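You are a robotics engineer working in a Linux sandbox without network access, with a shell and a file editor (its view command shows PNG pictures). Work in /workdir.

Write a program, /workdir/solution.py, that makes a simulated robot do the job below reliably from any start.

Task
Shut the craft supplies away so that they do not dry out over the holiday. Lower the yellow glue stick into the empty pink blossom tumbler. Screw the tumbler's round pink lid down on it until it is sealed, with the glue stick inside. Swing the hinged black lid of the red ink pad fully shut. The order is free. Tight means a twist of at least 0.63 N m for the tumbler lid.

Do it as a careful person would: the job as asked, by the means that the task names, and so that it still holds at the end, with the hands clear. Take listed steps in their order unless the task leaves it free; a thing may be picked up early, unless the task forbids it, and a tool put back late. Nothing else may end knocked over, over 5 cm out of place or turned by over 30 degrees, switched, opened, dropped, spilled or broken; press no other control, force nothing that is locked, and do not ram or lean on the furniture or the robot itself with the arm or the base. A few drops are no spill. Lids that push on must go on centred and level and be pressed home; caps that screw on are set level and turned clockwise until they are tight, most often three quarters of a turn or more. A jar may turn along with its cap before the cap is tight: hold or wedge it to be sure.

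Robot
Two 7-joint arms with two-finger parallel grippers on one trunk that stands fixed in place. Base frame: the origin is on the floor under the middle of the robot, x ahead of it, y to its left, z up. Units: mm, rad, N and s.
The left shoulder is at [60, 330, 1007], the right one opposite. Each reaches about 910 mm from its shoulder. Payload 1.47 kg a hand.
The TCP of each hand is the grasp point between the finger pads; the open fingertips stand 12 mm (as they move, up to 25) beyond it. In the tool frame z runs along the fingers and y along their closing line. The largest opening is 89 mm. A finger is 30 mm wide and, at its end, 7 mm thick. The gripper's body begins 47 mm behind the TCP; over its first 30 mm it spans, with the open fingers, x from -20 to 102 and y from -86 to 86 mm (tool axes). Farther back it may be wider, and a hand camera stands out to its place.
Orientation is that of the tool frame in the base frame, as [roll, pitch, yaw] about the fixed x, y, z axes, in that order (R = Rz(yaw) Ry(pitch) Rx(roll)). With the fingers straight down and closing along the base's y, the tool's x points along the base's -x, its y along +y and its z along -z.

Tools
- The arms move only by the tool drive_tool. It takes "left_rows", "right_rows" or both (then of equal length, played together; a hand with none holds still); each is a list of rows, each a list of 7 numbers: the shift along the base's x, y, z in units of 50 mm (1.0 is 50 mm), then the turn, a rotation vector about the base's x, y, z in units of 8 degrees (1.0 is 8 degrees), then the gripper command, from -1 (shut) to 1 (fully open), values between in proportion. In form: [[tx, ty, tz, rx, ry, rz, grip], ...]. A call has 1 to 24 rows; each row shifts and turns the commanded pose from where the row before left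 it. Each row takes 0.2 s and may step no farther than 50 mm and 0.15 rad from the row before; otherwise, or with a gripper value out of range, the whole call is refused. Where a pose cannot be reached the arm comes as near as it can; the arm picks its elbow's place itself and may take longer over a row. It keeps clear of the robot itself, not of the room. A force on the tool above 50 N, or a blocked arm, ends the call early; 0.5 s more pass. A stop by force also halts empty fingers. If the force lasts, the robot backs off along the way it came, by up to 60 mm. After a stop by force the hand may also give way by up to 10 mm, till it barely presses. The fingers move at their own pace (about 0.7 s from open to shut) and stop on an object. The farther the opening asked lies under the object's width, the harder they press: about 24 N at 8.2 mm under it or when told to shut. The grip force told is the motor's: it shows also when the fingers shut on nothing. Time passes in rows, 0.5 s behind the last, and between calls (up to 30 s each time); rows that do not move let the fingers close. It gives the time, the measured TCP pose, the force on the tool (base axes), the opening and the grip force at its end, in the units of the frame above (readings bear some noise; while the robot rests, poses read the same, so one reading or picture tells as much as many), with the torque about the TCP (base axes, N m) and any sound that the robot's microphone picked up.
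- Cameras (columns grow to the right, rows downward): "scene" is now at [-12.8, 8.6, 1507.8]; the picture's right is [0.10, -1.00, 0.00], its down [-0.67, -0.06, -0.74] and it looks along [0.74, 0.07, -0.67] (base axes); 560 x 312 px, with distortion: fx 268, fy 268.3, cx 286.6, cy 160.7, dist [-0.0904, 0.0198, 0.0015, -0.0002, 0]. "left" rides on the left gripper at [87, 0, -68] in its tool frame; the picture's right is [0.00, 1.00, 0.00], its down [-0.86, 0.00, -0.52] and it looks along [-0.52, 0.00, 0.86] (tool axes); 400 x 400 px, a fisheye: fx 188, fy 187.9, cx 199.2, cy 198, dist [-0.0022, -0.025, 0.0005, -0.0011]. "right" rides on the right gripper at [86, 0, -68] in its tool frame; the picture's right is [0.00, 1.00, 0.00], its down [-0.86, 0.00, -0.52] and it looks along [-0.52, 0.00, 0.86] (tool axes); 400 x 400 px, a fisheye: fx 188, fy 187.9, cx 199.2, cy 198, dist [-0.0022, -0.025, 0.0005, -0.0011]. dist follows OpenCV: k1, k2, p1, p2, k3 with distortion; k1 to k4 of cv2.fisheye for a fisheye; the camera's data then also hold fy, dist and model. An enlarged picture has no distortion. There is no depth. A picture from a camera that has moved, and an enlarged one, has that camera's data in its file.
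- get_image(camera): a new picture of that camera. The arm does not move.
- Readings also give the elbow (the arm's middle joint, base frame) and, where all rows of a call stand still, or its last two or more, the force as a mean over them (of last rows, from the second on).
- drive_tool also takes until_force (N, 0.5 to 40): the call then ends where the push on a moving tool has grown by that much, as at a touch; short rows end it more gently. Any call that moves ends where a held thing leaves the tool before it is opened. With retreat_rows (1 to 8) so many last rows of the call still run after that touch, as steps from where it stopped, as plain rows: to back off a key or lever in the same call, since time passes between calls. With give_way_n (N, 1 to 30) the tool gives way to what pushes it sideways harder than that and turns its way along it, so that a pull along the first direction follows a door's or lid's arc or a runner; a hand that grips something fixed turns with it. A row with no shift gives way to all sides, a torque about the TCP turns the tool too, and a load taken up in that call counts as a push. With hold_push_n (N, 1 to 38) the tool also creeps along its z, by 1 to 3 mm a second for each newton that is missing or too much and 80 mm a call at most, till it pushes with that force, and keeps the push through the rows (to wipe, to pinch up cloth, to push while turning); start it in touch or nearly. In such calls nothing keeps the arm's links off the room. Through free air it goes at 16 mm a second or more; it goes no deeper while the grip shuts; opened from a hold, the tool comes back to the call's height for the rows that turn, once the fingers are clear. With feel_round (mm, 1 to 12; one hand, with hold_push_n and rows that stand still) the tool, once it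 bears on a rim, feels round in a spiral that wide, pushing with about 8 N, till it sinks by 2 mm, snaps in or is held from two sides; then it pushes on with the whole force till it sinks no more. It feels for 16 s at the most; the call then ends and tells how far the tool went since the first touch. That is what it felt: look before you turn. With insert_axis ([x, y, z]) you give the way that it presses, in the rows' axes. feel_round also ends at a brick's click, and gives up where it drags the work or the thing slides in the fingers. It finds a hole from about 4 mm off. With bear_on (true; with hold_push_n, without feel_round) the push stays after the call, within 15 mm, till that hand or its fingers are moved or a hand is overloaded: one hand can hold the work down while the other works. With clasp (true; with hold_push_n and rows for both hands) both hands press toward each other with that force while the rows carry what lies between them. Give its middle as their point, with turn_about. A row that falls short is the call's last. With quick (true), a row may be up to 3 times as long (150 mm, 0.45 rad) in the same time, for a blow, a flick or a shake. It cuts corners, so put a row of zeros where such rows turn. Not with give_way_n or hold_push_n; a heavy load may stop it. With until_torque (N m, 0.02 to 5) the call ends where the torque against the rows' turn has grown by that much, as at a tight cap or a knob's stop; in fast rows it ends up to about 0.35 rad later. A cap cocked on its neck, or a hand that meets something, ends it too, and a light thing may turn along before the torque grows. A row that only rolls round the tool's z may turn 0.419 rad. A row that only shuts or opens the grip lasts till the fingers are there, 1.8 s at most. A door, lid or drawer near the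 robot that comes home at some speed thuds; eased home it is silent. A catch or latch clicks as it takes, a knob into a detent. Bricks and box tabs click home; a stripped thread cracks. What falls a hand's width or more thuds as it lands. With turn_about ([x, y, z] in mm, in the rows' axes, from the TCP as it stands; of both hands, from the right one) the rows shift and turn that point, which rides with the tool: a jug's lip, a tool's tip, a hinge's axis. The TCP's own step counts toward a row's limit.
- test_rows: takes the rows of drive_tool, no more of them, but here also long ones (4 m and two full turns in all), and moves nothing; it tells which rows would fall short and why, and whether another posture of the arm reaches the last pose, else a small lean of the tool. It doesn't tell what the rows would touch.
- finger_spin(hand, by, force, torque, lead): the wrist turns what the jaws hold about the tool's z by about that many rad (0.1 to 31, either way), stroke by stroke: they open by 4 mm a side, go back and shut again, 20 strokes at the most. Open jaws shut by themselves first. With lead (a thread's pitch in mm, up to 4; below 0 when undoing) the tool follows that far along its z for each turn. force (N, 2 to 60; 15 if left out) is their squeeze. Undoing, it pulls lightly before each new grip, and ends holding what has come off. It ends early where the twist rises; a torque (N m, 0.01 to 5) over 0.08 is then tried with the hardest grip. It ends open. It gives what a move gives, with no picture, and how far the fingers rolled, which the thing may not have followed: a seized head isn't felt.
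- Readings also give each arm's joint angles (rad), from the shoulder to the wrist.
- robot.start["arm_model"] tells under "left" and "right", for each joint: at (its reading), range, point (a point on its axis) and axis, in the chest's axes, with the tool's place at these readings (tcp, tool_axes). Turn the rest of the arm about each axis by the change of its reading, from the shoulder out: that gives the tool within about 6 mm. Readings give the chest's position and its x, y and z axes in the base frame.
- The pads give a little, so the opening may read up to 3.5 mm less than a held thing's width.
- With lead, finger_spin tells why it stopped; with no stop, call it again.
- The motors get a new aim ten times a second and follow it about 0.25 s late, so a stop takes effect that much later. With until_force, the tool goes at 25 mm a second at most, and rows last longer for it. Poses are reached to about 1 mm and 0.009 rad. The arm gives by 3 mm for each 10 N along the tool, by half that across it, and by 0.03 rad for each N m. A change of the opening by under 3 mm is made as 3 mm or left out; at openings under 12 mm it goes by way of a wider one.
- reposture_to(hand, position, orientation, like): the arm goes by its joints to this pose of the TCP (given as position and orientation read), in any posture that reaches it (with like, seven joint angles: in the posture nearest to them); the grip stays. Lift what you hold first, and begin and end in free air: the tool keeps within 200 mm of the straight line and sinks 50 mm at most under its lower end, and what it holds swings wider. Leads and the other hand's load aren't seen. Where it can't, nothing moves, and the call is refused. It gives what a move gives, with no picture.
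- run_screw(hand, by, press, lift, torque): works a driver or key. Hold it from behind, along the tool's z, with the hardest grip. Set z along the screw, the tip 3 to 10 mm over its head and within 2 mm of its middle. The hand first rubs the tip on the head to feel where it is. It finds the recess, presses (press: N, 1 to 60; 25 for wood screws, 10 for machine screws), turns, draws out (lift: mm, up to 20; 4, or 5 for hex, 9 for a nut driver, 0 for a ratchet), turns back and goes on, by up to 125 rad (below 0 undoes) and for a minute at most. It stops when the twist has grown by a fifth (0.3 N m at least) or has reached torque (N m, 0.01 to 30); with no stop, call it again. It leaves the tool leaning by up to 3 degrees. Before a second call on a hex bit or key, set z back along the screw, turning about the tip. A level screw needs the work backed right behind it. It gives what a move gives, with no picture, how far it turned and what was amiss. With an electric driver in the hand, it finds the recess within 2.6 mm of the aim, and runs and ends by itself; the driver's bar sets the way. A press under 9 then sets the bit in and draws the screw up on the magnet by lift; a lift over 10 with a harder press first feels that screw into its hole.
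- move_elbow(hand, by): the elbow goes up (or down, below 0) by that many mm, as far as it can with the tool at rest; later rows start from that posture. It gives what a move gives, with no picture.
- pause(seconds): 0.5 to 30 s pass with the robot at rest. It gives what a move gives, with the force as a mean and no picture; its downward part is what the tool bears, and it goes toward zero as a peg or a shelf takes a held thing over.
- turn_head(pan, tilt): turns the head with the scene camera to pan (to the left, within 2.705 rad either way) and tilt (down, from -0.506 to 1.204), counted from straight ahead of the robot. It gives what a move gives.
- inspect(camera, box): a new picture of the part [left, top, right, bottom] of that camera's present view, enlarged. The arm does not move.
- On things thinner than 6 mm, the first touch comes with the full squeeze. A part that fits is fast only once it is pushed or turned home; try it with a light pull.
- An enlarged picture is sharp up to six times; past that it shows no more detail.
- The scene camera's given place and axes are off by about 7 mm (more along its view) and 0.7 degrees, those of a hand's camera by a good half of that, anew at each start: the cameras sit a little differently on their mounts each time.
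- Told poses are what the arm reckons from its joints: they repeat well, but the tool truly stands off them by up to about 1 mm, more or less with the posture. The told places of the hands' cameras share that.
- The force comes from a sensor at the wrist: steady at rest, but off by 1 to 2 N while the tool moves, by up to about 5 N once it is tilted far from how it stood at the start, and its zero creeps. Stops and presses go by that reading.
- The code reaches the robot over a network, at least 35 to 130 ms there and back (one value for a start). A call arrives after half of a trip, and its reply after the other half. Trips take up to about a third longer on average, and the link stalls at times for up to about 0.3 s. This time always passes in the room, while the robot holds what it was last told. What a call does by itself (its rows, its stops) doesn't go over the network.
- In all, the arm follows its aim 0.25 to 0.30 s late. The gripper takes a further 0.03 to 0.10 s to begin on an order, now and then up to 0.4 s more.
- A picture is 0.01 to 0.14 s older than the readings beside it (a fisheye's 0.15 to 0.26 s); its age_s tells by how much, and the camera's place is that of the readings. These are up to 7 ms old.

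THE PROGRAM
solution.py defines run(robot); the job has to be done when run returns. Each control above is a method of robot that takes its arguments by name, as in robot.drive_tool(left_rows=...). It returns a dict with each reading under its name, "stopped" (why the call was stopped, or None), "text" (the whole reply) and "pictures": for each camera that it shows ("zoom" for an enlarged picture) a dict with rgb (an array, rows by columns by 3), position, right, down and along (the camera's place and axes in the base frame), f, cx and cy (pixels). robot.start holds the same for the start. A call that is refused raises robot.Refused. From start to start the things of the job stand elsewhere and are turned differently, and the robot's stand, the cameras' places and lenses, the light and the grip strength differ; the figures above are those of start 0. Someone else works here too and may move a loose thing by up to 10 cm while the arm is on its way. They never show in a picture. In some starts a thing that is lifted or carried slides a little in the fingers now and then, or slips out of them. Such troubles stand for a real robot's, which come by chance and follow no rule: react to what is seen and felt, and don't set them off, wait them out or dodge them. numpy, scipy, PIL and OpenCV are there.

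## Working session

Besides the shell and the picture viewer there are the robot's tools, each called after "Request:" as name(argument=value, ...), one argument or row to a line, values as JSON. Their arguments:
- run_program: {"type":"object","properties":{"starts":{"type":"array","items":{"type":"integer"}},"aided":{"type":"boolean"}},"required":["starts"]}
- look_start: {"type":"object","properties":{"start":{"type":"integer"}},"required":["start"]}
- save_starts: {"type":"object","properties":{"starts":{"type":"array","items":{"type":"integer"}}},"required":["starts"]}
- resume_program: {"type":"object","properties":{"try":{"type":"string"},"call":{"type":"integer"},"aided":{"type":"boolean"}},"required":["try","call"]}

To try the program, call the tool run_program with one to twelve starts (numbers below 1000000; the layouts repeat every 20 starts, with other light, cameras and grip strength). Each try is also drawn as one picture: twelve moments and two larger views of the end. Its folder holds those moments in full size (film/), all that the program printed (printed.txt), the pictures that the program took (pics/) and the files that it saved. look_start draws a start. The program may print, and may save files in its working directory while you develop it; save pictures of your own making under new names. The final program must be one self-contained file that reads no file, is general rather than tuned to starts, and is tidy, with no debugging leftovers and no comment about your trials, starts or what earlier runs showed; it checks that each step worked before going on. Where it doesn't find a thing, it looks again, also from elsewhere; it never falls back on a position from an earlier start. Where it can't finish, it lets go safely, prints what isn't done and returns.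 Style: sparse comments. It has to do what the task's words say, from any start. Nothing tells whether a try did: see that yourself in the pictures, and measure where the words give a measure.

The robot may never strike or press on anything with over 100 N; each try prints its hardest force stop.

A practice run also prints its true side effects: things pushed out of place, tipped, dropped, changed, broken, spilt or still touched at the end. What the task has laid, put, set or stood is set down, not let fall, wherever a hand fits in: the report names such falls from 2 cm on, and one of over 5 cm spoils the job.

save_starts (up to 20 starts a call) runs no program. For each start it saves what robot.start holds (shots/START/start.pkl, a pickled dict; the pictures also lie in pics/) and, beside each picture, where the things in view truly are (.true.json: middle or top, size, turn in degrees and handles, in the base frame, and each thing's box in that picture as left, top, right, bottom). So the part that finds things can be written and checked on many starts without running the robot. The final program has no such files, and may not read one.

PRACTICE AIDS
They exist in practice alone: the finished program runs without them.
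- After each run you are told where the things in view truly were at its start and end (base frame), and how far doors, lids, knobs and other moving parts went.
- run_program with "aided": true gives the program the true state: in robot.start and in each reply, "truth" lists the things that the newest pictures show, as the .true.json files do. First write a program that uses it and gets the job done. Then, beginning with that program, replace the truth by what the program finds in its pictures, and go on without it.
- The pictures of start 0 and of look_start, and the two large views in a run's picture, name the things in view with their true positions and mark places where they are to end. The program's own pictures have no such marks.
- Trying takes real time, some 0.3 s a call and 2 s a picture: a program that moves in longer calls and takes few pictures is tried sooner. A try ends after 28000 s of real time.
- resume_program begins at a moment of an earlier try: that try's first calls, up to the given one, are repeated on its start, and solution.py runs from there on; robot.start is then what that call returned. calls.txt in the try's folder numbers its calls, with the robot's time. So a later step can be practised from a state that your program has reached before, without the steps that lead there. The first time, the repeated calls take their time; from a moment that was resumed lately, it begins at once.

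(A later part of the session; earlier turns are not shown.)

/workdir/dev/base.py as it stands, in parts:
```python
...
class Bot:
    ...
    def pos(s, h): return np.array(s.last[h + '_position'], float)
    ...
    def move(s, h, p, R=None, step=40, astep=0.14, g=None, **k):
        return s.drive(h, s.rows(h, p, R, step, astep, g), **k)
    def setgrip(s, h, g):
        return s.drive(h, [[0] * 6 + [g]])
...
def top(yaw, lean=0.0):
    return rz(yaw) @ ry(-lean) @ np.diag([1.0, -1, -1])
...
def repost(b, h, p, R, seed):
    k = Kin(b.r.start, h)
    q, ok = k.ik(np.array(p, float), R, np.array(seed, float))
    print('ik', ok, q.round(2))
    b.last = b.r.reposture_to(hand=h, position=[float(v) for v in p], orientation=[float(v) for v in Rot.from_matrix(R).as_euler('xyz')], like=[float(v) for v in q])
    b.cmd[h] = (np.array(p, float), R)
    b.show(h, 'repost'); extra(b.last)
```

Request:
run_program(
  starts=[5,0],
  aided=true,
)

```text
start 5: the program ran to its end; ended at 29 s after 17 calls; force stops 0; side effects: none; picture: runs/011_start5/film.png
truly, at the start (base frame, mm): glue stick middle [620.0, 20.0, 788.0], turned -90.0 degrees; tumbler top [640.0, -100.0, 744.0], turned -90.0 degrees; blossom tumbler middle [640.0, -100.0, 811.0], turned -90.0 degrees; ink pad lid middle [634.0, 150.0, 784.0], turned to 100.6 degrees (shut 0.0, open 180.0); tumbler lid middle [600.0, -250.0, 751.0], turned -90.0 degrees
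truly, at the end (base frame, mm): glue stick middle [620.0, 20.0, 788.0], turned -90.0 degrees; tumbler top [529.0, -130.0, 744.0], turned -90.0 degrees; blossom tumbler middle [529.0, -130.0, 811.0], turned -90.0 degrees; ink pad lid middle [634.0, 150.0, 784.0], turned to 100.6 degrees (shut 0.0, open 180.0); tumbler lid middle [600.0, -250.0, 751.0], turned -90.0 degrees; brown gel pen tip middle [771.0, -346.0, 746.0], slid to -0.0 (shut 0.0, open 4.0); pale pink highlighter cap middle [794.0, -329.0, 745.0], turned -82.0 degrees; rose highlighter cap middle [791.0, -314.0, 746.0], turned -83.0 degrees; coral felt pen cap middle [795.0, -295.0, 746.0], turned -87.0 degrees; blue wave pen middle [828.0, -349.0, 745.0], turned -84.0 degrees; blossom notebook middle [834.0, -446.0, 747.0], turned -81.0 degrees; brown gel pen middle [830.0, -337.0, 745.0], turned -81.0 degrees; raised right page middle [855.0, -577.0, 786.0], its own corners [[742.0, -533.0, 753.0], [764.0, -658.0, 802.0], [966.0, -627.0, 802.0], [948.0, -501.0, 753.0]], 96% lying open; pale pink highlighter middle [850.0, -322.0, 745.0], turned -82.0 degrees; brown gel pen clip middle [866.0, -335.0, 748.0], turned to -0.0 degrees (shut 0.0, open 12.0); rose highlighter middle [847.0, -307.0, 745.0], turned -83.0 degrees
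truly, parts that move: ink pad lid turns from 0 (shut) to 180 (open) degrees: 100.6 at the start, 100.6 to 100.6 on the way, 100.6 at the end; left desk drawer slides from 0 (shut) to 330 (open) mm: 0 at the start, 0 to 0 on the way, 0 at the end; brown gel pen tip slides from 0 (shut) to 4 (open) mm: -0 at the start, -0 to -0 on the way, -0 at the end; brown gel pen clip turns from 0 (shut) to 12 (open) degrees: -0 at the start, -0 to -0 on the way, -0 at the end
ik True [-0.1   0.32 -0.03  1.31  0.01  1.51 -0.13]
repost left t 3.4 [619.8, 400.3, 1079.6] [3.138, 0.002, 0.002] F [0.2, 0.2, -0.3] T [-0.04, 0.03, 0.0] w 88.7 0.1 q [-0.087, 0.321, -0.051, 1.306, 0.019, 1.518, -0.134]
ik True [-0.1   0.32 -0.03  1.31  0.01  1.52 -0.13]
repost right t 6.7 [620.1, -400.6, 1080.0] [-3.138, 0.004, -0.002] F [0.0, 0.1, 0.1] T [0.0, 0.0, 0.02] w 88.7 0.0 q [-0.091, 0.326, -0.047, 1.299, 0.017, 1.522, -0.133]
[ 640. -100.] 0.0
grip right t 20.4 [640.0, -100.5, 862.6] [3.142, 0.002, 0.373] F [0.2, -0.7, 0.3] T [-0.15, 0.03, 0.0] w 76.8 28.4 q [0.271, 0.625, 0.141, 1.477, -0.094, 1.049, 0.058]
lift right t 21.2 [639.8, -100.1, 871.8] [3.142, 0.003, 0.375] F [0.3, 0.0, -2.1] T [-0.01, 0.06, 0.0] w 76.8 28.4 q [0.271, 0.616, 0.141, 1.463, -0.093, 1.072, 0.056]
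down right t 24.4 [529.8, -130.4, 862.6] [3.142, 0.003, 0.375] F [0.2, -0.1, -2.0] T [0.03, 0.03, 0.0] w 76.8 28.1 q [0.244, 0.264, 0.166, 2.028, -0.056, 0.857, 0.066]
     glue stick [620.0, 20.0, 788.0] None -90.0 0 [740.0, 837.0]
     blossom tumbler [529.0, -130.0, 811.0] None -90.0 0 [740.0, 882.0]
     ink pad lid [634.0, 150.0, 784.0] 100.6 None None None
     tumbler lid [600.0, -250.0, 751.0] None -90.0 0 [740.0, 763.0]

start 0: the program ran to its end; ended at 29 s after 17 calls; force stops 0; side effects: none; picture: runs/011_start0/film.png
truly, at the start (base frame, mm): glue stick middle [770.0, 20.0, 788.0], turned -90.0 degrees; tumbler top [790.0, -100.0, 744.0], turned -90.0 degrees; blossom tumbler middle [790.0, -100.0, 811.0], turned -90.0 degrees; ink pad lid middle [784.0, 150.0, 784.0], turned to 100.6 degrees (shut 0.0, open 180.0)
truly, at the end (base frame, mm): glue stick middle [770.0, 20.0, 788.0], turned -90.0 degrees; tumbler top [680.0, -130.0, 744.0], turned -90.0 degrees; blossom tumbler middle [680.0, -130.0, 811.0], turned -90.0 degrees; ink pad lid middle [784.0, 150.0, 784.0], turned to 100.6 degrees (shut 0.0, open 180.0); tumbler lid middle [750.0, -250.0, 751.0], turned -90.0 degrees; ink pad middle [734.0, 150.0, 747.0], turned -90.0 degrees; pale pink highlighter cap middle [944.0, -329.0, 745.0], turned -82.0 degrees; rose highlighter cap middle [941.0, -314.0, 746.0], turned -83.0 degrees
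truly, parts that move: ink pad lid turns from 0 (shut) to 180 (open) degrees: 100.6 at the start, 100.6 to 100.6 on the way, 100.6 at the end; left desk drawer slides from 0 (shut) to 330 (open) mm: 0 at the start, 0 to 0 on the way, 0 at the end; brown gel pen tip slides from 0 (shut) to 4 (open) mm: -0 at the start, -0 to -0 on the way, -0 at the end
ik True [-0.1   0.32 -0.03  1.31  0.01  1.52 -0.13]
repost left t 3.5 [620.1, 400.6, 1079.7] [3.138, -0.004, 0.0] F [-0.3, 0.2, -0.4] T [-0.02, -0.05, 0.01] w 88.8 0.0 q [-0.094, 0.316, -0.044, 1.314, 0.017, 1.508, -0.136]
ik True [-0.1   0.32 -0.03  1.3   0.01  1.52 -0.13]
repost right t 6.9 [620.3, -400.4, 1079.8] [-3.138, 0.002, -0.006] F [0.0, 0.1, 0.0] T [-0.03, -0.01, 0.0] w 88.8 0.0 q [-0.086, 0.323, -0.054, 1.304, 0.019, 1.517, -0.131]
[ 790. -100.] 0.45815532489607896
grip right t 20.3 [790.0, -100.4, 862.3] [3.14, -0.455, 0.307] F [-0.5, -0.3, 0.3] T [0.03, -0.06, 0.03] w 76.4 23.9 q [0.257, 0.853, 0.072, 1.26, -0.087, 0.576, 0.045]
lift right t 21.2 [790.2, -100.0, 870.9] [3.14, -0.454, 0.307] F [-0.3, 0.1, -1.5] T [-0.01, -0.04, 0.02] w 76.4 24.3 q [0.257, 0.843, 0.072, 1.251, -0.087, 0.595, 0.045]
down right t 24.4 [680.2, -130.3, 862.4] [3.14, -0.454, 0.307] F [-0.5, -0.3, -1.6] T [0.05, -0.07, 0.05] w 76.4 23.7 q [0.244, 0.478, 0.07, 1.895, -0.096, 0.316, 0.075]
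     glue stick [770.0, 20.0, 788.0] None -90.0 0 [740.0, 837.0]
     blossom tumbler [680.0, -130.0, 811.0] None -90.0 0 [740.0, 882.0]
     ink pad lid [784.0, 150.0, 784.0] 100.6 None None None
     tumbler lid [750.0, -250.0, 751.0] None -90.0 0 [740.0, 763.0]
     ink pad [734.0, 150.0, 747.0] None -90.0 0 [740.0, 754.0]
```

```bash
cd /workdir && cat dev/base.py > solution.py && sed -i "s/    print('ik', ok, q.round(2))//; s/    b.show(h, 'repost'); extra(b.last)//" solution.py && cat >> solution.py <<'EOF'

SH = {'left': np.array([60, 330.]), 'right': np.array([60, -330.])}
def run(robot):
    b = Bot(robot); known = {}; out = open('log.txt', 'w')
    def log(*a): print(*a, file=out, flush=True)
    def note(r):
        for t in r.get('truth', []): known[t['name']] = t
    note(robot.start)
    repost(b, 'left', [620, 400, 1080], top(0), [0, 0.4, 0, 1.4, 0, 1.2, 0])
    repost(b, 'right', [620, -400, 1080], top(0), [0, 0.4, 0, 1.4, 0, 1.2, 0])
    robot.turn_head(pan=0.0, tilt=0.85)
    note(robot.get_image(camera='scene'))
    h = 'right'
    def see(n, tag):
        note(robot.get_image(camera=h)); t = known[n]; L = b.last
        log(f'  {tag:6s} t', L['time'], 'rel', (np.array(t['centre']) - b.pos(h)).round(), 'abs', t['centre'], 'tilt', t.get('tilt'), 'yaw', t.get('yaw'), 'w', L[h + '_width'], L[h + '_grip_force'], 'Fz', L[h + '_force'][2], L['stopped'] or '')
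    for n, zg, zc, w, yaw in (('glue stick', 844, 1000, 50, 0), ('tumbler lid', 759, 925, 88.8, 0), ('blossom tumbler', 862, 872, 88.8, 0)):
        log(n)
        P0 = None
        for _ in range(5):
            P = np.array(known[n]['centre'][:2])
            if P0 is not None and np.abs(P - P0).max() < 1: break
            if P0 is not None: log('  MOVED', P0, P)
            d = P - SH[h]; a = np.arctan2(d[1], d[0]); lean = float(np.clip((np.linalg.norm(d) - 660) / 230, 0, 0.7))
            R = top(a + (0 if n != 'tumbler lid' or lean else 1.2), lean)
            b.move(h, np.r_[b.pos(h)[:2], 950]); b.move(h, np.r_[P, 950], R, g=w / 44.4 - 1); b.move(h, np.r_[P, zg + 55], R, until_force=10)
            robot.pause(seconds=1.5); note(robot.get_image(camera=h)); P0 = P
        b.move(h, np.r_[P, zg], R, until_force=8)
        if b.last['stopped']: log('  blocked'); b.move(h, np.r_[P, 950]); continue
        b.setgrip(h, -1)
        for tag, p in (('lift', np.r_[P, zc]), ('over', np.r_[P + [-70, -40], zc]), ('back', np.r_[P, zc])):
            b.move(h, p, R, step=25); see(n, tag)
            if b.last['stopped'] or b.last[h + '_width'] < 15: break
        if b.last['stopped'] or b.last[h + '_width'] < 15:
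            b.last = robot.pause(seconds=2); see(n, 'LOST'); note(robot.get_image(camera='scene')); log('  ', known[n])
        else:
            b.move(h, np.r_[P, min(zc, zg + 25)], R); b.move(h, np.r_[P, zg - 3], R, until_force=3); see(n, 'down')
        b.setgrip(h, w / 44.4 - 1); b.move(h, np.r_[b.pos(h)[:2], 950])
    b.move(h, [620, -400, 1050], top(0))
EOF
```

```text
(no output)
```

Request:
run_program(
  starts=[25,45,65,85,105,125,145,165,185,205,225,245],
  aided=true,
)

```text
start 25: the program ran to its end; ended at 91 s after 64 calls; force stops 0; side effects: none; picture: runs/012_start25/film.png
truly, at the start (base frame, mm): glue stick middle [620.0, 20.0, 788.0], turned -90.0 degrees; tumbler top [640.0, -100.0, 744.0], turned -90.0 degrees; blossom tumbler middle [640.0, -100.0, 811.0], turned -90.0 degrees; ink pad lid middle [634.0, 150.0, 784.0], turned to 100.6 degrees (shut 0.0, open 180.0); ink pad middle [584.0, 150.0, 747.0], turned -90.0 degrees; tumbler lid middle [600.0, -250.0, 751.0], turned -90.0 degrees
truly, at the end (base frame, mm): glue stick middle [620.0, 21.0, 788.0], turned -90.0 degrees; tumbler top [610.0, -140.0, 744.0], turned -93.0 degrees; blossom tumbler middle [610.0, -140.0, 811.0], turned -93.0 degrees; ink pad lid middle [634.0, 150.0, 784.0], turned to 100.6 degrees (shut 0.0, open 180.0); tumbler lid middle [600.0, -248.0, 751.0], turned -90.0 degrees; brown gel pen tip middle [771.0, -346.0, 746.0], slid to -0.0 (shut 0.0, open 4.0); pale pink highlighter cap middle [794.0, -329.0, 745.0], turned -82.0 degrees; rose highlighter cap middle [791.0, -314.0, 746.0], turned -83.0 degrees; coral felt pen cap middle [795.0, -295.0, 746.0], turned -87.0 degrees; blue wave pen middle [828.0, -349.0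, 745.0], turned -84.0 degrees; blossom notebook middle [834.0, -446.0, 747.0], turned -81.0 degrees; brown gel pen middle [830.0, -337.0, 745.0], turned -81.0 degrees; raised right page middle [855.0, -577.0, 786.0], its own corners [[743.0, -533.0, 753.0], [764.0, -658.0, 802.0], [966.0, -626.0, 802.0], [948.0, -501.0, 753.0]], 96% lying open; pale pink highlighter middle [850.0, -321.0, 745.0], turned -82.0 degrees; brown gel pen clip middle [866.0, -335.0, 748.0], turned to -0.0 degrees (shut 0.0, open 12.0); rose highlighter middle [847.0, -307.0, 745.0], turned -83.0 degrees
truly, parts that move: ink pad lid turns from 0 (shut) to 180 (open) degrees: 100.6 at the start, 100.6 to 100.6 on the way, 100.6 at the end; notebook cover turns from 0 (shut) to 180 (open) degrees: 180 at the start, 180 to 180 on the way, 180 at the end; left desk drawer slides from 0 (shut) to 330 (open) mm: 0 at the start, 0 to 0 on the way, 0 at the end; brown gel pen tip slides from 0 (shut) to 4 (open) mm: -0 at the start, -0 to -0 on the way, -0 at the end; brown gel pen clip turns from 0 (shut) to 12 (open) degrees: -0 at the start, -0 to -0 on the way, -0 at the end

start 45: the program ran to its end; ended at 85 s after 59 calls; force stops 0; side effects: none; picture: runs/012_start45/film.png
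truly, at the start (base frame, mm): glue stick middle [620.0, 20.0, 788.0], turned -90.0 degrees; blossom tumbler middle [640.0, -100.0, 811.0], turned -90.0 degrees; ink pad lid middle [634.0, 150.0, 784.0], turned to 100.6 degrees (shut 0.0, open 180.0)
truly, at the end (base frame, mm): glue stick middle [621.0, 20.0, 788.0], turned -92.0 degrees; tumbler top [640.0, -101.0, 744.0], turned -88.0 degrees; blossom tumbler middle [640.0, -101.0, 811.0], turned -88.0 degrees; ink pad lid middle [634.0, 150.0, 784.0], turned to 100.6 degrees (shut 0.0, open 180.0); tumbler lid middle [599.0, -250.0, 751.0], turned -90.0 degrees; brown gel pen tip middle [771.0, -346.0, 746.0], slid to -0.0 (shut 0.0, open 4.0); pale pink highlighter cap middle [794.0, -329.0, 745.0], turned -82.0 degrees; rose highlighter cap middle [791.0, -314.0, 746.0], turned -83.0 degrees; coral felt pen cap middle [795.0, -295.0, 746.0], turned -87.0 degrees; blue wave pen middle [828.0, -349.0, 745.0], turned -84.0 degrees; blossom notebook middle [834.0, -446.0, 747.0], turned -81.0 degrees; brown gel pen middle [830.0, -337.0, 745.0], turned -81.0 degrees; raised right page middle [855.0, -577.0, 786.0], its own corners [[742.0, -533.0, 753.0], [764.0, -658.0, 802.0], [966.0, -627.0, 802.0], [948.0, -501.0, 753.0]], 96% lying open; pale pink highlighter middle [850.0, -322.0, 745.0], turned -82.0 degrees; brown gel pen clip middle [866.0, -335.0, 748.0], turned to -0.0 degrees (shut 0.0, open 12.0); rose highlighter middle [847.0, -307.0, 745.0], turned -83.0 degrees
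truly, parts that move: ink pad lid turns from 0 (shut) to 180 (open) degrees: 100.6 at the start, 100.6 to 100.6 on the way, 100.6 at the end; notebook cover turns from 0 (shut) to 180 (open) degrees: 180 at the start, 180 to 180 on the way, 180 at the end; left desk drawer slides from 0 (shut) to 330 (open) mm: 0 at the start, 0 to 0 on the way, 0 at the end; brown gel pen tip slides from 0 (shut) to 4 (open) mm: -0 at the start, -0 to -0 on the way, -0 at the end; brown gel pen clip turns from 0 (shut) to 12 (open) degrees: -0 at the start, -0 to -0 on the way, -0 at the end; blue wave pen clip turns from 0 (shut) to 12 (open) degrees: -0 at the start, -0 to -0 on the way, -0 at the end

start 65: the program ran to its end; ended at 83 s after 60 calls; force stops 0; side effects: glue on the floor; picture: runs/012_start65/film.png
truly, at the start (base frame, mm): glue stick middle [620.0, 20.0, 788.0], turned -90.0 degrees; tumbler top [640.0, -100.0, 744.0], turned -90.0 degrees; blossom tumbler middle [640.0, -100.0, 811.0], turned -90.0 degrees; ink pad lid middle [634.0, 150.0, 784.0], turned to 100.6 degrees (shut 0.0, open 180.0); ink pad middle [584.0, 150.0, 747.0], turned -90.0 degrees
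truly, at the end (base frame, mm): glue stick middle [276.0, 138.0, 13.0], turned -66.0 degrees; tumbler top [672.0, -18.0, 744.0], turned -91.0 degrees; blossom tumbler middle [672.0, -18.0, 811.0], turned -91.0 degrees; ink pad lid middle [634.0, 150.0, 784.0], turned to 100.6 degrees (shut 0.0, open 180.0); tumbler lid middle [600.0, -250.0, 751.0], turned -90.0 degrees; brown gel pen tip middle [771.0, -346.0, 746.0], slid to -0.0 (shut 0.0, open 4.0); pale pink highlighter cap middle [794.0, -329.0, 745.0], turned -82.0 degrees; rose highlighter cap middle [791.0, -314.0, 746.0], turned -83.0 degrees; coral felt pen cap middle [795.0, -295.0, 746.0], turned -87.0 degrees; blue wave pen middle [828.0, -349.0, 745.0], turned -84.0 degrees; blossom notebook middle [834.0, -446.0, 747.0], turned -81.0 degrees; brown gel pen middle [830.0, -337.0, 745.0], turned -81.0 degrees; raised right page middle [855.0, -577.0, 786.0], its own corners [[742.0, -533.0, 753.0], [764.0, -658.0, 802.0], [966.0, -627.0, 802.0], [948.0, -501.0, 753.0]], 96% lying open; pale pink highlighter middle [850.0, -322.0, 745.0], turned -82.0 degrees; brown gel pen clip middle [866.0, -335.0, 748.0], turned to -0.0 degrees (shut 0.0, open 12.0); rose highlighter middle [847.0, -307.0, 745.0], turned -83.0 degrees
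truly, parts that move: ink pad lid turns from 0 (shut) to 180 (open) degrees: 100.6 at the start, 100.6 to 100.6 on the way, 100.6 at the end; notebook cover turns from 0 (shut) to 180 (open) degrees: 180 at the start, 180 to 180 on the way, 180 at the end; left desk drawer slides from 0 (shut) to 330 (open) mm: 0 at the start, 0 to 0 on the way, 0 at the end; brown gel pen tip slides from 0 (shut) to 4 (open) mm: -0 at the start, -0 to -0 on the way, -0 at the end; brown gel pen clip turns from 0 (shut) to 12 (open) degrees: -0 at the start, -0 to -0 on the way, -0 at the end; blue wave pen clip turns from 0 (shut) to 12 (open) degrees: -0 at the start, -0 to -0 on the way, -0 at the end

start 85: the program ran to its end; ended at 82 s after 59 calls; force stops 0; side effects: none; picture: runs/012_start85/film.png
truly, at the start (base frame, mm): glue stick middle [620.0, 20.0, 788.0], turned -90.0 degrees; blossom tumbler middle [640.0, -100.0, 811.0], turned -90.0 degrees; ink pad lid middle [634.0, 150.0, 784.0], turned to 100.6 degrees (shut 0.0, open 180.0)
truly, at the end (base frame, mm): glue stick middle [619.0, 20.0, 788.0], turned -90.0 degrees; tumbler top [640.0, -101.0, 744.0], turned -90.0 degrees; blossom tumbler middle [640.0, -101.0, 811.0], turned -90.0 degrees; ink pad lid middle [634.0, 150.0, 784.0], turned to 100.6 degrees (shut 0.0, open 180.0); tumbler lid middle [601.0, -250.0, 751.0], turned -90.0 degrees; brown gel pen tip middle [771.0, -346.0, 746.0], slid to -0.0 (shut 0.0, open 4.0); pale pink highlighter cap middle [794.0, -329.0, 745.0], turned -82.0 degrees; rose highlighter cap middle [791.0, -314.0, 746.0], turned -83.0 degrees; coral felt pen cap middle [795.0, -295.0, 746.0], turned -87.0 degrees; blue wave pen middle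 [828.0, -349.0, 745.0], turned -84.0 degrees; blossom notebook middle [834.0, -446.0, 747.0], turned -81.0 degrees; brown gel pen middle [830.0, -337.0, 745.0], turned -81.0 degrees; raised right page middle [855.0, -577.0, 786.0], its own corners [[742.0, -533.0, 753.0], [764.0, -658.0, 802.0], [966.0, -627.0, 802.0], [948.0, -501.0, 753.0]], 96% lying open; pale pink highlighter middle [850.0, -322.0, 745.0], turned -82.0 degrees; brown gel pen clip middle [866.0, -335.0, 748.0], turned to -0.0 degrees (shut 0.0, open 12.0); rose highlighter middle [847.0, -307.0, 745.0], turned -83.0 degrees
truly, parts that move: ink pad lid turns from 0 (shut) to 180 (open) degrees: 100.6 at the start, 100.6 to 100.6 on the way, 100.6 at the end; notebook cover turns from 0 (shut) to 180 (open) degrees: 180 at the start, 180 to 180 on the way, 180 at the end; left desk drawer slides from 0 (shut) to 330 (open) mm: 0 at the start, 0 to 0 on the way, 0 at the end; brown gel pen tip slides from 0 (shut) to 4 (open) mm: -0 at the start, -0 to -0 on the way, -0 at the end; brown gel pen clip turns from 0 (shut) to 12 (open) degrees: -0 at the start, -0 to -0 on the way, -0 at the end; blue wave pen clip turns from 0 (shut) to 12 (open) degrees: -0 at the start, -0 to -0 on the way, -0 at the end

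start 105: the program ran to its end; ended at 82 s after 59 calls; force stops 0; side effects: none; picture: runs/012_start105/film.png
truly, at the start (base frame, mm): glue stick middle [620.0, 20.0, 788.0], turned -90.0 degrees; tumbler top [640.0, -100.0, 744.0], turned -90.0 degrees; blossom tumbler middle [640.0, -100.0, 811.0], turned -90.0 degrees; ink pad lid middle [634.0, 150.0, 784.0], turned to 100.6 degrees (shut 0.0, open 180.0); ink pad middle [584.0, 150.0, 747.0], turned -90.0 degrees
truly, at the end (base frame, mm): glue stick middle [620.0, 20.0, 788.0], turned -90.0 degrees; tumbler top [640.0, -100.0, 744.0], turned -90.0 degrees; blossom tumbler middle [640.0, -100.0, 811.0], turned -90.0 degrees; ink pad lid middle [634.0, 150.0, 784.0], turned to 100.6 degrees (shut 0.0, open 180.0); tumbler lid middle [600.0, -250.0, 751.0], turned -90.0 degrees; brown gel pen tip middle [771.0, -346.0, 746.0], slid to -0.0 (shut 0.0, open 4.0); pale pink highlighter cap middle [794.0, -329.0, 745.0], turned -82.0 degrees; rose highlighter cap middle [791.0, -314.0, 746.0], turned -83.0 degrees; coral felt pen cap middle [795.0, -295.0, 746.0], turned -87.0 degrees; blue wave pen middle [828.0, -349.0, 745.0], turned -84.0 degrees; blossom notebook middle [834.0, -446.0, 747.0], turned -81.0 degrees; brown gel pen middle [830.0, -337.0, 745.0], turned -81.0 degrees; raised right page middle [855.0, -577.0, 786.0], its own corners [[742.0, -533.0, 753.0], [764.0, -658.0, 802.0], [966.0, -627.0, 802.0], [948.0, -501.0, 753.0]], 96% lying open; pale pink highlighter middle [850.0, -322.0, 745.0], turned -82.0 degrees; brown gel pen clip middle [866.0, -335.0, 748.0], turned to -0.0 degrees (shut 0.0, open 12.0); rose highlighter middle [847.0, -307.0, 745.0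], turned -83.0 degrees
truly, parts that move: ink pad lid turns from 0 (shut) to 180 (open) degrees: 100.6 at the start, 100.6 to 100.6 on the way, 100.6 at the end; notebook cover turns from 0 (shut) to 180 (open) degrees: 180 at the start, 180 to 180 on the way, 180 at the end; left desk drawer slides from 0 (shut) to 330 (open) mm: 0 at the start, 0 to 0 on the way, 0 at the end; brown gel pen tip slides from 0 (shut) to 4 (open) mm: -0 at the start, -0 to -0 on the way, -0 at the end; brown gel pen clip turns from 0 (shut) to 12 (open) degrees: -0 at the start, -0 to -0 on the way, -0 at the end; blue wave pen clip turns from 0 (shut) to 12 (open) degrees: -0 at the start, -0 to -0 on the way, -0 at the end

start 125: the program ran to its end; ended at 94 s after 64 calls; force stops 0; side effects: none; picture: runs/012_start125/film.png
truly, at the start (base frame, mm): glue stick middle [620.0, 20.0, 788.0], turned -90.0 degrees; tumbler top [640.0, -100.0, 744.0], turned -90.0 degrees; blossom tumbler middle [640.0, -100.0, 811.0], turned -90.0 degrees; ink pad lid middle [634.0, 150.0, 784.0], turned to 100.6 degrees (shut 0.0, open 180.0)
truly, at the end (base frame, mm): glue stick middle [620.0, 20.0, 788.0], turned -90.0 degrees; tumbler top [543.0, -75.0, 744.0], turned -88.0 degrees; blossom tumbler middle [543.0, -75.0, 811.0], turned -88.0 degrees; ink pad lid middle [634.0, 150.0, 784.0], turned to 100.6 degrees (shut 0.0, open 180.0); tumbler lid middle [599.0, -250.0, 751.0], turned -90.0 degrees; brown gel pen tip middle [771.0, -346.0, 746.0], slid to -0.0 (shut 0.0, open 4.0); pale pink highlighter cap middle [794.0, -329.0, 745.0], turned -82.0 degrees; rose highlighter cap middle [791.0, -314.0, 746.0], turned -83.0 degrees; coral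 felt pen cap middle [795.0, -295.0, 746.0], turned -87.0 degrees; blue wave pen middle [828.0, -349.0, 745.0], turned -84.0 degrees; blossom notebook middle [834.0, -446.0, 747.0], turned -81.0 degrees; brown gel pen middle [830.0, -337.0, 745.0], turned -81.0 degrees; raised right page middle [855.0, -577.0, 786.0], its own corners [[742.0, -533.0, 753.0], [764.0, -658.0, 802.0], [966.0, -627.0, 802.0], [948.0, -501.0, 753.0]], 96% lying open; pale pink highlighter middle [850.0, -322.0, 745.0], turned -82.0 degrees; brown gel pen clip middle [866.0, -335.0, 748.0], turned to -0.0 degrees (shut 0.0, open 12.0); rose highlighter middle [847.0, -307.0, 745.0], turned -83.0 degrees
truly, parts that move: ink pad lid turns from 0 (shut) to 180 (open) degrees: 100.6 at the start, 100.6 to 100.6 on the way, 100.6 at the end; notebook cover turns from 0 (shut) to 180 (open) degrees: 180 at the start, 180 to 180 on the way, 180 at the end; left desk drawer slides from 0 (shut) to 330 (open) mm: 0 at the start, 0 to 0 on the way, 0 at the end; brown gel pen tip slides from 0 (shut) to 4 (open) mm: -0 at the start, -0 to -0 on the way, -0 at the end; brown gel pen clip turns from 0 (shut) to 12 (open) degrees: -0 at the start, -0 to -0 on the way, -0 at the end; blue wave pen clip turns from 0 (shut) to 12 (open) degrees: -0 at the start, -0 to -0 on the way, -0 at the end

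start 145: the program ran to its end; ended at 86 s after 59 calls; force stops 0; side effects: none; picture: runs/012_start145/film.png
truly, at the start (base frame, mm): glue stick middle [620.0, 20.0, 788.0], turned -90.0 degrees; blossom tumbler middle [640.0, -100.0, 811.0], turned -90.0 degrees; ink pad lid middle [634.0, 150.0, 784.0], turned to 100.6 degrees (shut 0.0, open 180.0); tumbler lid middle [600.0, -250.0, 751.0], turned -90.0 degrees
truly, at the end (base frame, mm): glue stick middle [621.0, 20.0, 788.0], turned -90.0 degrees; tumbler top [641.0, -100.0, 744.0], turned -90.0 degrees; blossom tumbler middle [641.0, -100.0, 811.0], turned -90.0 degrees; ink pad lid middle [634.0, 150.0, 784.0], turned to 100.6 degrees (shut 0.0, open 180.0); tumbler lid middle [600.0, -250.0, 751.0], turned -92.0 degrees; brown gel pen tip middle [771.0, -346.0, 746.0], slid to -0.0 (shut 0.0, open 4.0); pale pink highlighter cap middle [794.0, -329.0, 745.0], turned -82.0 degrees; rose highlighter cap middle [791.0, -314.0, 746.0], turned -83.0 degrees; coral felt pen cap middle [795.0, -295.0, 746.0], turned -87.0 degrees; blue wave pen middle [828.0, -349.0, 745.0], turned -84.0 degrees; blossom notebook middle [834.0, -446.0, 747.0], turned -81.0 degrees; brown gel pen middle [830.0, -337.0, 745.0], turned -81.0 degrees; raised right page middle [855.0, -577.0, 786.0], its own corners [[742.0, -533.0, 753.0], [764.0, -658.0, 802.0], [966.0, -627.0, 802.0], [948.0, -501.0, 753.0]], 96% lying open; pale pink highlighter middle [850.0, -322.0, 745.0], turned -82.0 degrees; brown gel pen clip middle [866.0, -335.0, 748.0], turned to -0.0 degrees (shut 0.0, open 12.0); rose highlighter middle [847.0, -307.0, 745.0], turned -83.0 degrees
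truly, parts that move: ink pad lid turns from 0 (shut) to 180 (open) degrees: 100.6 at the start, 100.6 to 100.6 on the way, 100.6 at the end; notebook cover turns from 0 (shut) to 180 (open) degrees: 180 at the start, 180 to 180 on the way, 180 at the end; left desk drawer slides from 0 (shut) to 330 (open) mm: 0 at the start, 0 to 0 on the way, 0 at the end; brown gel pen tip slides from 0 (shut) to 4 (open) mm: -0 at the start, -0 to -0 on the way, -0 at the end; brown gel pen clip turns from 0 (shut) to 12 (open) degrees: -0 at the start, -0 to -0 on the way, -0 at the end; blue wave pen clip turns from 0 (shut) to 12 (open) degrees: -0 at the start, -0 to -0 on the way, -0 at the end

start 165: the program ran to its end; ended at 92 s after 64 calls; force stops 0; side effects: none; picture: runs/012_start165/film.png
truly, at the start (base frame, mm): glue stick middle [620.0, 20.0, 788.0], turned -90.0 degrees; tumbler top [640.0, -100.0, 744.0], turned -90.0 degrees; blossom tumbler middle [640.0, -100.0, 811.0], turned -90.0 degrees; ink pad lid middle [634.0, 150.0, 784.0], turned to 100.6 degrees (shut 0.0, open 180.0); ink pad middle [584.0, 150.0, 747.0], turned -90.0 degrees; tumbler lid middle [600.0, -250.0, 751.0], turned -90.0 degrees
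truly, at the end (base frame, mm): glue stick middle [612.0, 29.0, 788.0], turned -95.0 degrees; tumbler top [626.0, -44.0, 744.0], turned -87.0 degrees; blossom tumbler middle [626.0, -44.0, 811.0], turned -87.0 degrees; ink pad lid middle [634.0, 150.0, 784.0], turned to 100.6 degrees (shut 0.0, open 180.0); tumbler lid middle [600.0, -250.0, 751.0], turned -90.0 degrees; brown gel pen tip middle [771.0, -346.0, 746.0], slid to -0.0 (shut 0.0, open 4.0); pale pink highlighter cap middle [794.0, -329.0, 745.0], turned -82.0 degrees; rose highlighter cap middle [791.0, -314.0, 746.0], turned -83.0 degrees; coral felt pen cap middle [795.0, -295.0, 746.0], turned -87.0 degrees; blue wave pen middle [828.0, -349.0, 745.0], turned -84.0 degrees; blossom notebook middle [834.0, -446.0, 747.0], turned -81.0 degrees; brown gel pen middle [830.0, -337.0, 745.0], turned -81.0 degrees; raised right page middle [855.0, -577.0, 786.0], its own corners [[742.0, -533.0, 753.0], [764.0, -658.0, 802.0], [966.0, -627.0, 802.0], [948.0, -501.0, 753.0]], 96% lying open; pale pink highlighter middle [850.0, -322.0, 745.0], turned -82.0 degrees; brown gel pen clip middle [866.0, -335.0, 748.0], turned to -0.0 degrees (shut 0.0, open 12.0); rose highlighter middle [847.0, -307.0, 745.0], turned -83.0 degrees
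truly, parts that move: ink pad lid turns from 0 (shut) to 180 (open) degrees: 100.6 at the start, 100.6 to 100.6 on the way, 100.6 at the end; notebook cover turns from 0 (shut) to 180 (open) degrees: 180 at the start, 180 to 180 on the way, 180 at the end; left desk drawer slides from 0 (shut) to 330 (open) mm: 0 at the start, 0 to 0 on the way, 0 at the end; brown gel pen clip turns from 0 (shut) to 12 (open) degrees: -0 at the start, -0 to -0 on the way, -0 at the end; blue wave pen clip turns from 0 (shut) to 12 (open) degrees: -0 at the start, -0 to -0 on the way, -0 at the end; brown gel pen tip slides from 0 (shut) to 4 (open) mm: -0 at the start, -0 to -0 on the way, -0 at the end

start 185: the program ran to its end; ended at 89 s after 59 calls; force stops 0; side effects: none; picture: runs/012_start185/film.png
truly, at the start (base frame, mm): glue stick middle [620.0, 20.0, 788.0], turned -90.0 degrees; tumbler top [640.0, -100.0, 744.0], turned -90.0 degrees; blossom tumbler middle [640.0, -100.0, 811.0], turned -90.0 degrees; ink pad lid middle [634.0, 150.0, 784.0], turned to 100.6 degrees (shut 0.0, open 180.0); ink pad middle [584.0, 150.0, 747.0], turned -90.0 degrees
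truly, at the end (base frame, mm): glue stick middle [620.0, 20.0, 788.0], turned -90.0 degrees; tumbler top [640.0, -100.0, 744.0], turned -90.0 degrees; blossom tumbler middle [640.0, -100.0, 811.0], turned -90.0 degrees; ink pad lid middle [634.0, 150.0, 784.0], turned to 100.6 degrees (shut 0.0, open 180.0); tumbler lid middle [600.0, -250.0, 751.0], turned -90.0 degrees; brown gel pen tip middle [771.0, -346.0, 746.0], slid to -0.0 (shut 0.0, open 4.0); pale pink highlighter cap middle [794.0, -329.0, 745.0], turned -82.0 degrees; rose highlighter cap middle [791.0, -314.0, 746.0], turned -83.0 degrees; coral felt pen cap middle [795.0, -295.0, 746.0], turned -87.0 degrees; blue wave pen middle [828.0, -349.0, 745.0], turned -84.0 degrees; blossom notebook middle [834.0, -446.0, 747.0], turned -81.0 degrees; brown gel pen middle [830.0, -337.0, 745.0], turned -81.0 degrees; raised right page middle [855.0, -577.0, 786.0], its own corners [[742.0, -533.0, 753.0], [764.0, -658.0, 802.0], [966.0, -627.0, 802.0], [948.0, -501.0, 753.0]], 96% lying open; pale pink highlighter middle [850.0, -322.0, 745.0], turned -82.0 degrees; brown gel pen clip middle [866.0, -335.0, 748.0], turned to -0.0 degrees (shut 0.0, open 12.0); rose highlighter middle [847.0, -307.0, 745.0], turned -83.0 degrees
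truly, parts that move: ink pad lid turns from 0 (shut) to 180 (open) degrees: 100.6 at the start, 100.6 to 100.6 on the way, 100.6 at the end; notebook cover turns from 0 (shut) to 180 (open) degrees: 180 at the start, 180 to 180 on the way, 180 at the end; left desk drawer slides from 0 (shut) to 330 (open) mm: 0 at the start, 0 to 0 on the way, 0 at the end; brown gel pen tip slides from 0 (shut) to 4 (open) mm: -0 at the start, -0 to -0 on the way, -0 at the end; brown gel pen clip turns from 0 (shut) to 12 (open) degrees: -0 at the start, -0 to -0 on the way, -0 at the end

start 205: the program ran to its end; ended at 87 s after 64 calls; force stops 0; side effects: none; picture: runs/012_start205/film.png
truly, at the start (base frame, mm): glue stick middle [620.0, 20.0, 788.0], turned -90.0 degrees; blossom tumbler middle [640.0, -100.0, 811.0], turned -90.0 degrees; ink pad lid middle [634.0, 150.0, 784.0], turned to 100.6 degrees (shut 0.0, open 180.0)
truly, at the end (base frame, mm): glue stick middle [620.0, 20.0, 788.0], turned -90.0 degrees; blossom tumbler middle [683.0, -173.0, 811.0], turned -94.0 degrees; ink pad lid middle [634.0, 150.0, 784.0], turned to 100.6 degrees (shut 0.0, open 180.0); tumbler lid middle [572.0, -279.0, 751.0], turned -78.0 degrees; brown gel pen tip middle [771.0, -346.0, 746.0], slid to -0.0 (shut 0.0, open 4.0); pale pink highlighter cap middle [794.0, -329.0, 745.0], turned -82.0 degrees; rose highlighter cap middle [791.0, -314.0, 746.0], turned -83.0 degrees; coral felt pen cap middle [795.0, -295.0, 746.0], turned -87.0 degrees; blue wave pen middle [828.0, -349.0, 745.0], turned -84.0 degrees; blossom notebook middle [834.0, -446.0, 747.0], turned -81.0 degrees; brown gel pen middle [830.0, -337.0, 745.0], turned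 -81.0 degrees; raised right page middle [855.0, -577.0, 786.0], its own corners [[742.0, -533.0, 753.0], [764.0, -658.0, 802.0], [966.0, -627.0, 802.0], [948.0, -501.0, 753.0]], 96% lying open; pale pink highlighter middle [850.0, -322.0, 745.0], turned -82.0 degrees; brown gel pen clip middle [866.0, -335.0, 748.0], turned to -0.0 degrees (shut 0.0, open 12.0); rose highlighter middle [847.0, -307.0, 745.0], turned -83.0 degrees; blue wave pen clip middle [871.0, -339.0, 747.0], turned to -0.0 degrees (shut 0.0, open 12.0)
truly, parts that move: ink pad lid turns from 0 (shut) to 180 (open) degrees: 100.6 at the start, 100.6 to 100.6 on the way, 100.6 at the end; notebook cover turns from 0 (shut) to 180 (open) degrees: 180 at the start, 180 to 180 on the way, 180 at the end; left desk drawer slides from 0 (shut) to 330 (open) mm: 0 at the start, 0 to 0 on the way, 0 at the end; brown gel pen tip slides from 0 (shut) to 4 (open) mm: -0 at the start, -0 to -0 on the way, -0 at the end; brown gel pen clip turns from 0 (shut) to 12 (open) degrees: -0 at the start, -0 to -0 on the way, -0 at the end; blue wave pen clip turns from 0 (shut) to 12 (open) degrees: -0 at the start, -0 to -0 on the way, -0 at the end

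start 225: the program ran to its end; ended at 86 s after 59 calls; force stops 0; side effects: none; picture: runs/012_start225/film.png
truly, at the start (base frame, mm): glue stick middle [620.0, 20.0, 788.0], turned -90.0 degrees; tumbler top [640.0, -100.0, 744.0], turned -90.0 degrees; blossom tumbler middle [640.0, -100.0, 811.0], turned -90.0 degrees; ink pad lid middle [634.0, 150.0, 784.0], turned to 100.6 degrees (shut 0.0, open 180.0); ink pad middle [584.0, 150.0, 747.0], turned -90.0 degrees
truly, at the end (base frame, mm): glue stick middle [620.0, 20.0, 788.0], turned -90.0 degrees; tumbler top [640.0, -100.0, 744.0], turned -90.0 degrees; blossom tumbler middle [640.0, -100.0, 811.0], turned -90.0 degrees; ink pad lid middle [634.0, 150.0, 784.0], turned to 100.6 degrees (shut 0.0, open 180.0); tumbler lid middle [600.0, -250.0, 751.0], turned -90.0 degrees; brown gel pen tip middle [771.0, -346.0, 746.0], slid to -0.0 (shut 0.0, open 4.0); pale pink highlighter cap middle [794.0, -329.0, 745.0], turned -82.0 degrees; rose highlighter cap middle [791.0, -314.0, 746.0], turned -83.0 degrees; coral felt pen cap middle [795.0, -295.0, 746.0], turned -87.0 degrees; blue wave pen middle [828.0, -349.0, 745.0], turned -84.0 degrees; blossom notebook middle [834.0, -446.0, 747.0], turned -81.0 degrees; brown gel pen middle [830.0, -337.0, 745.0], turned -81.0 degrees; raised right page middle [855.0, -577.0, 786.0], its own corners [[742.0, -533.0, 753.0], [764.0, -658.0, 802.0], [966.0, -627.0, 802.0], [948.0, -501.0, 753.0]], 96% lying open; pale pink highlighter middle [850.0, -322.0, 745.0], turned -82.0 degrees; brown gel pen clip middle [866.0, -335.0, 748.0], turned to -0.0 degrees (shut 0.0, open 12.0); rose highlighter middle [847.0, -307.0, 745.0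], turned -83.0 degrees
truly, parts that move: ink pad lid turns from 0 (shut) to 180 (open) degrees: 100.6 at the start, 100.6 to 100.6 on the way, 100.6 at the end; notebook cover turns from 0 (shut) to 180 (open) degrees: 180 at the start, 180 to 180 on the way, 180 at the end; left desk drawer slides from 0 (shut) to 330 (open) mm: 0 at the start, 0 to 0 on the way, 0 at the end; brown gel pen tip slides from 0 (shut) to 4 (open) mm: -0 at the start, -0 to -0 on the way, -0 at the end; brown gel pen clip turns from 0 (shut) to 12 (open) degrees: -0 at the start, -0 to -0 on the way, -0 at the end; blue wave pen clip turns from 0 (shut) to 12 (open) degrees: -0 at the start, -0 to -0 on the way, -0 at the end

start 245: the program ran to its end; ended at 93 s after 64 calls; force stops 0; side effects: none; picture: runs/012_start245/film.png
truly, at the start (base frame, mm): glue stick middle [620.0, 20.0, 788.0], turned -90.0 degrees; tumbler top [640.0, -100.0, 744.0], turned -90.0 degrees; blossom tumbler middle [640.0, -100.0, 811.0], turned -90.0 degrees; ink pad lid middle [634.0, 150.0, 784.0], turned to 100.6 degrees (shut 0.0, open 180.0)
truly, at the end (base frame, mm): glue stick middle [620.0, 20.0, 788.0], turned -90.0 degrees; tumbler top [560.0, -154.0, 744.0], turned -91.0 degrees; blossom tumbler middle [560.0, -154.0, 811.0], turned -91.0 degrees; ink pad lid middle [634.0, 150.0, 784.0], turned to 100.6 degrees (shut 0.0, open 180.0); tumbler lid middle [599.0, -250.0, 751.0], turned -90.0 degrees; brown gel pen tip middle [771.0, -346.0, 746.0], slid to -0.0 (shut 0.0, open 4.0); pale pink highlighter cap middle [794.0, -329.0, 745.0], turned -82.0 degrees; rose highlighter cap middle [791.0, -314.0, 746.0], turned -83.0 degrees; coral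 felt pen cap middle [795.0, -295.0, 746.0], turned -87.0 degrees; blue wave pen middle [828.0, -349.0, 745.0], turned -84.0 degrees; blossom notebook middle [834.0, -446.0, 747.0], turned -81.0 degrees; brown gel pen middle [830.0, -337.0, 745.0], turned -81.0 degrees; raised right page middle [855.0, -577.0, 786.0], its own corners [[742.0, -533.0, 753.0], [764.0, -658.0, 802.0], [966.0, -627.0, 802.0], [948.0, -501.0, 753.0]], 96% lying open; pale pink highlighter middle [850.0, -322.0, 745.0], turned -82.0 degrees; brown gel pen clip middle [866.0, -335.0, 748.0], turned to -0.0 degrees (shut 0.0, open 12.0); rose highlighter middle [847.0, -307.0, 745.0], turned -83.0 degrees
truly, parts that move: ink pad lid turns from 0 (shut) to 180 (open) degrees: 100.6 at the start, 100.6 to 100.6 on the way, 100.6 at the end; notebook cover turns from 0 (shut) to 180 (open) degrees: 180 at the start, 180 to 180 on the way, 180 at the end; left desk drawer slides from 0 (shut) to 330 (open) mm: 0 at the start, 0 to 0 on the way, 0 at the end; brown gel pen tip slides from 0 (shut) to 4 (open) mm: -0 at the start, -0 to -0 on the way, -0 at the end; brown gel pen clip turns from 0 (shut) to 12 (open) degrees: -0 at the start, -0 to -0 on the way, -0 at the end; blue wave pen clip turns from 0 (shut) to 12 (open) degrees: -0 at the start, -0 to -0 on the way, -0 at the end
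```

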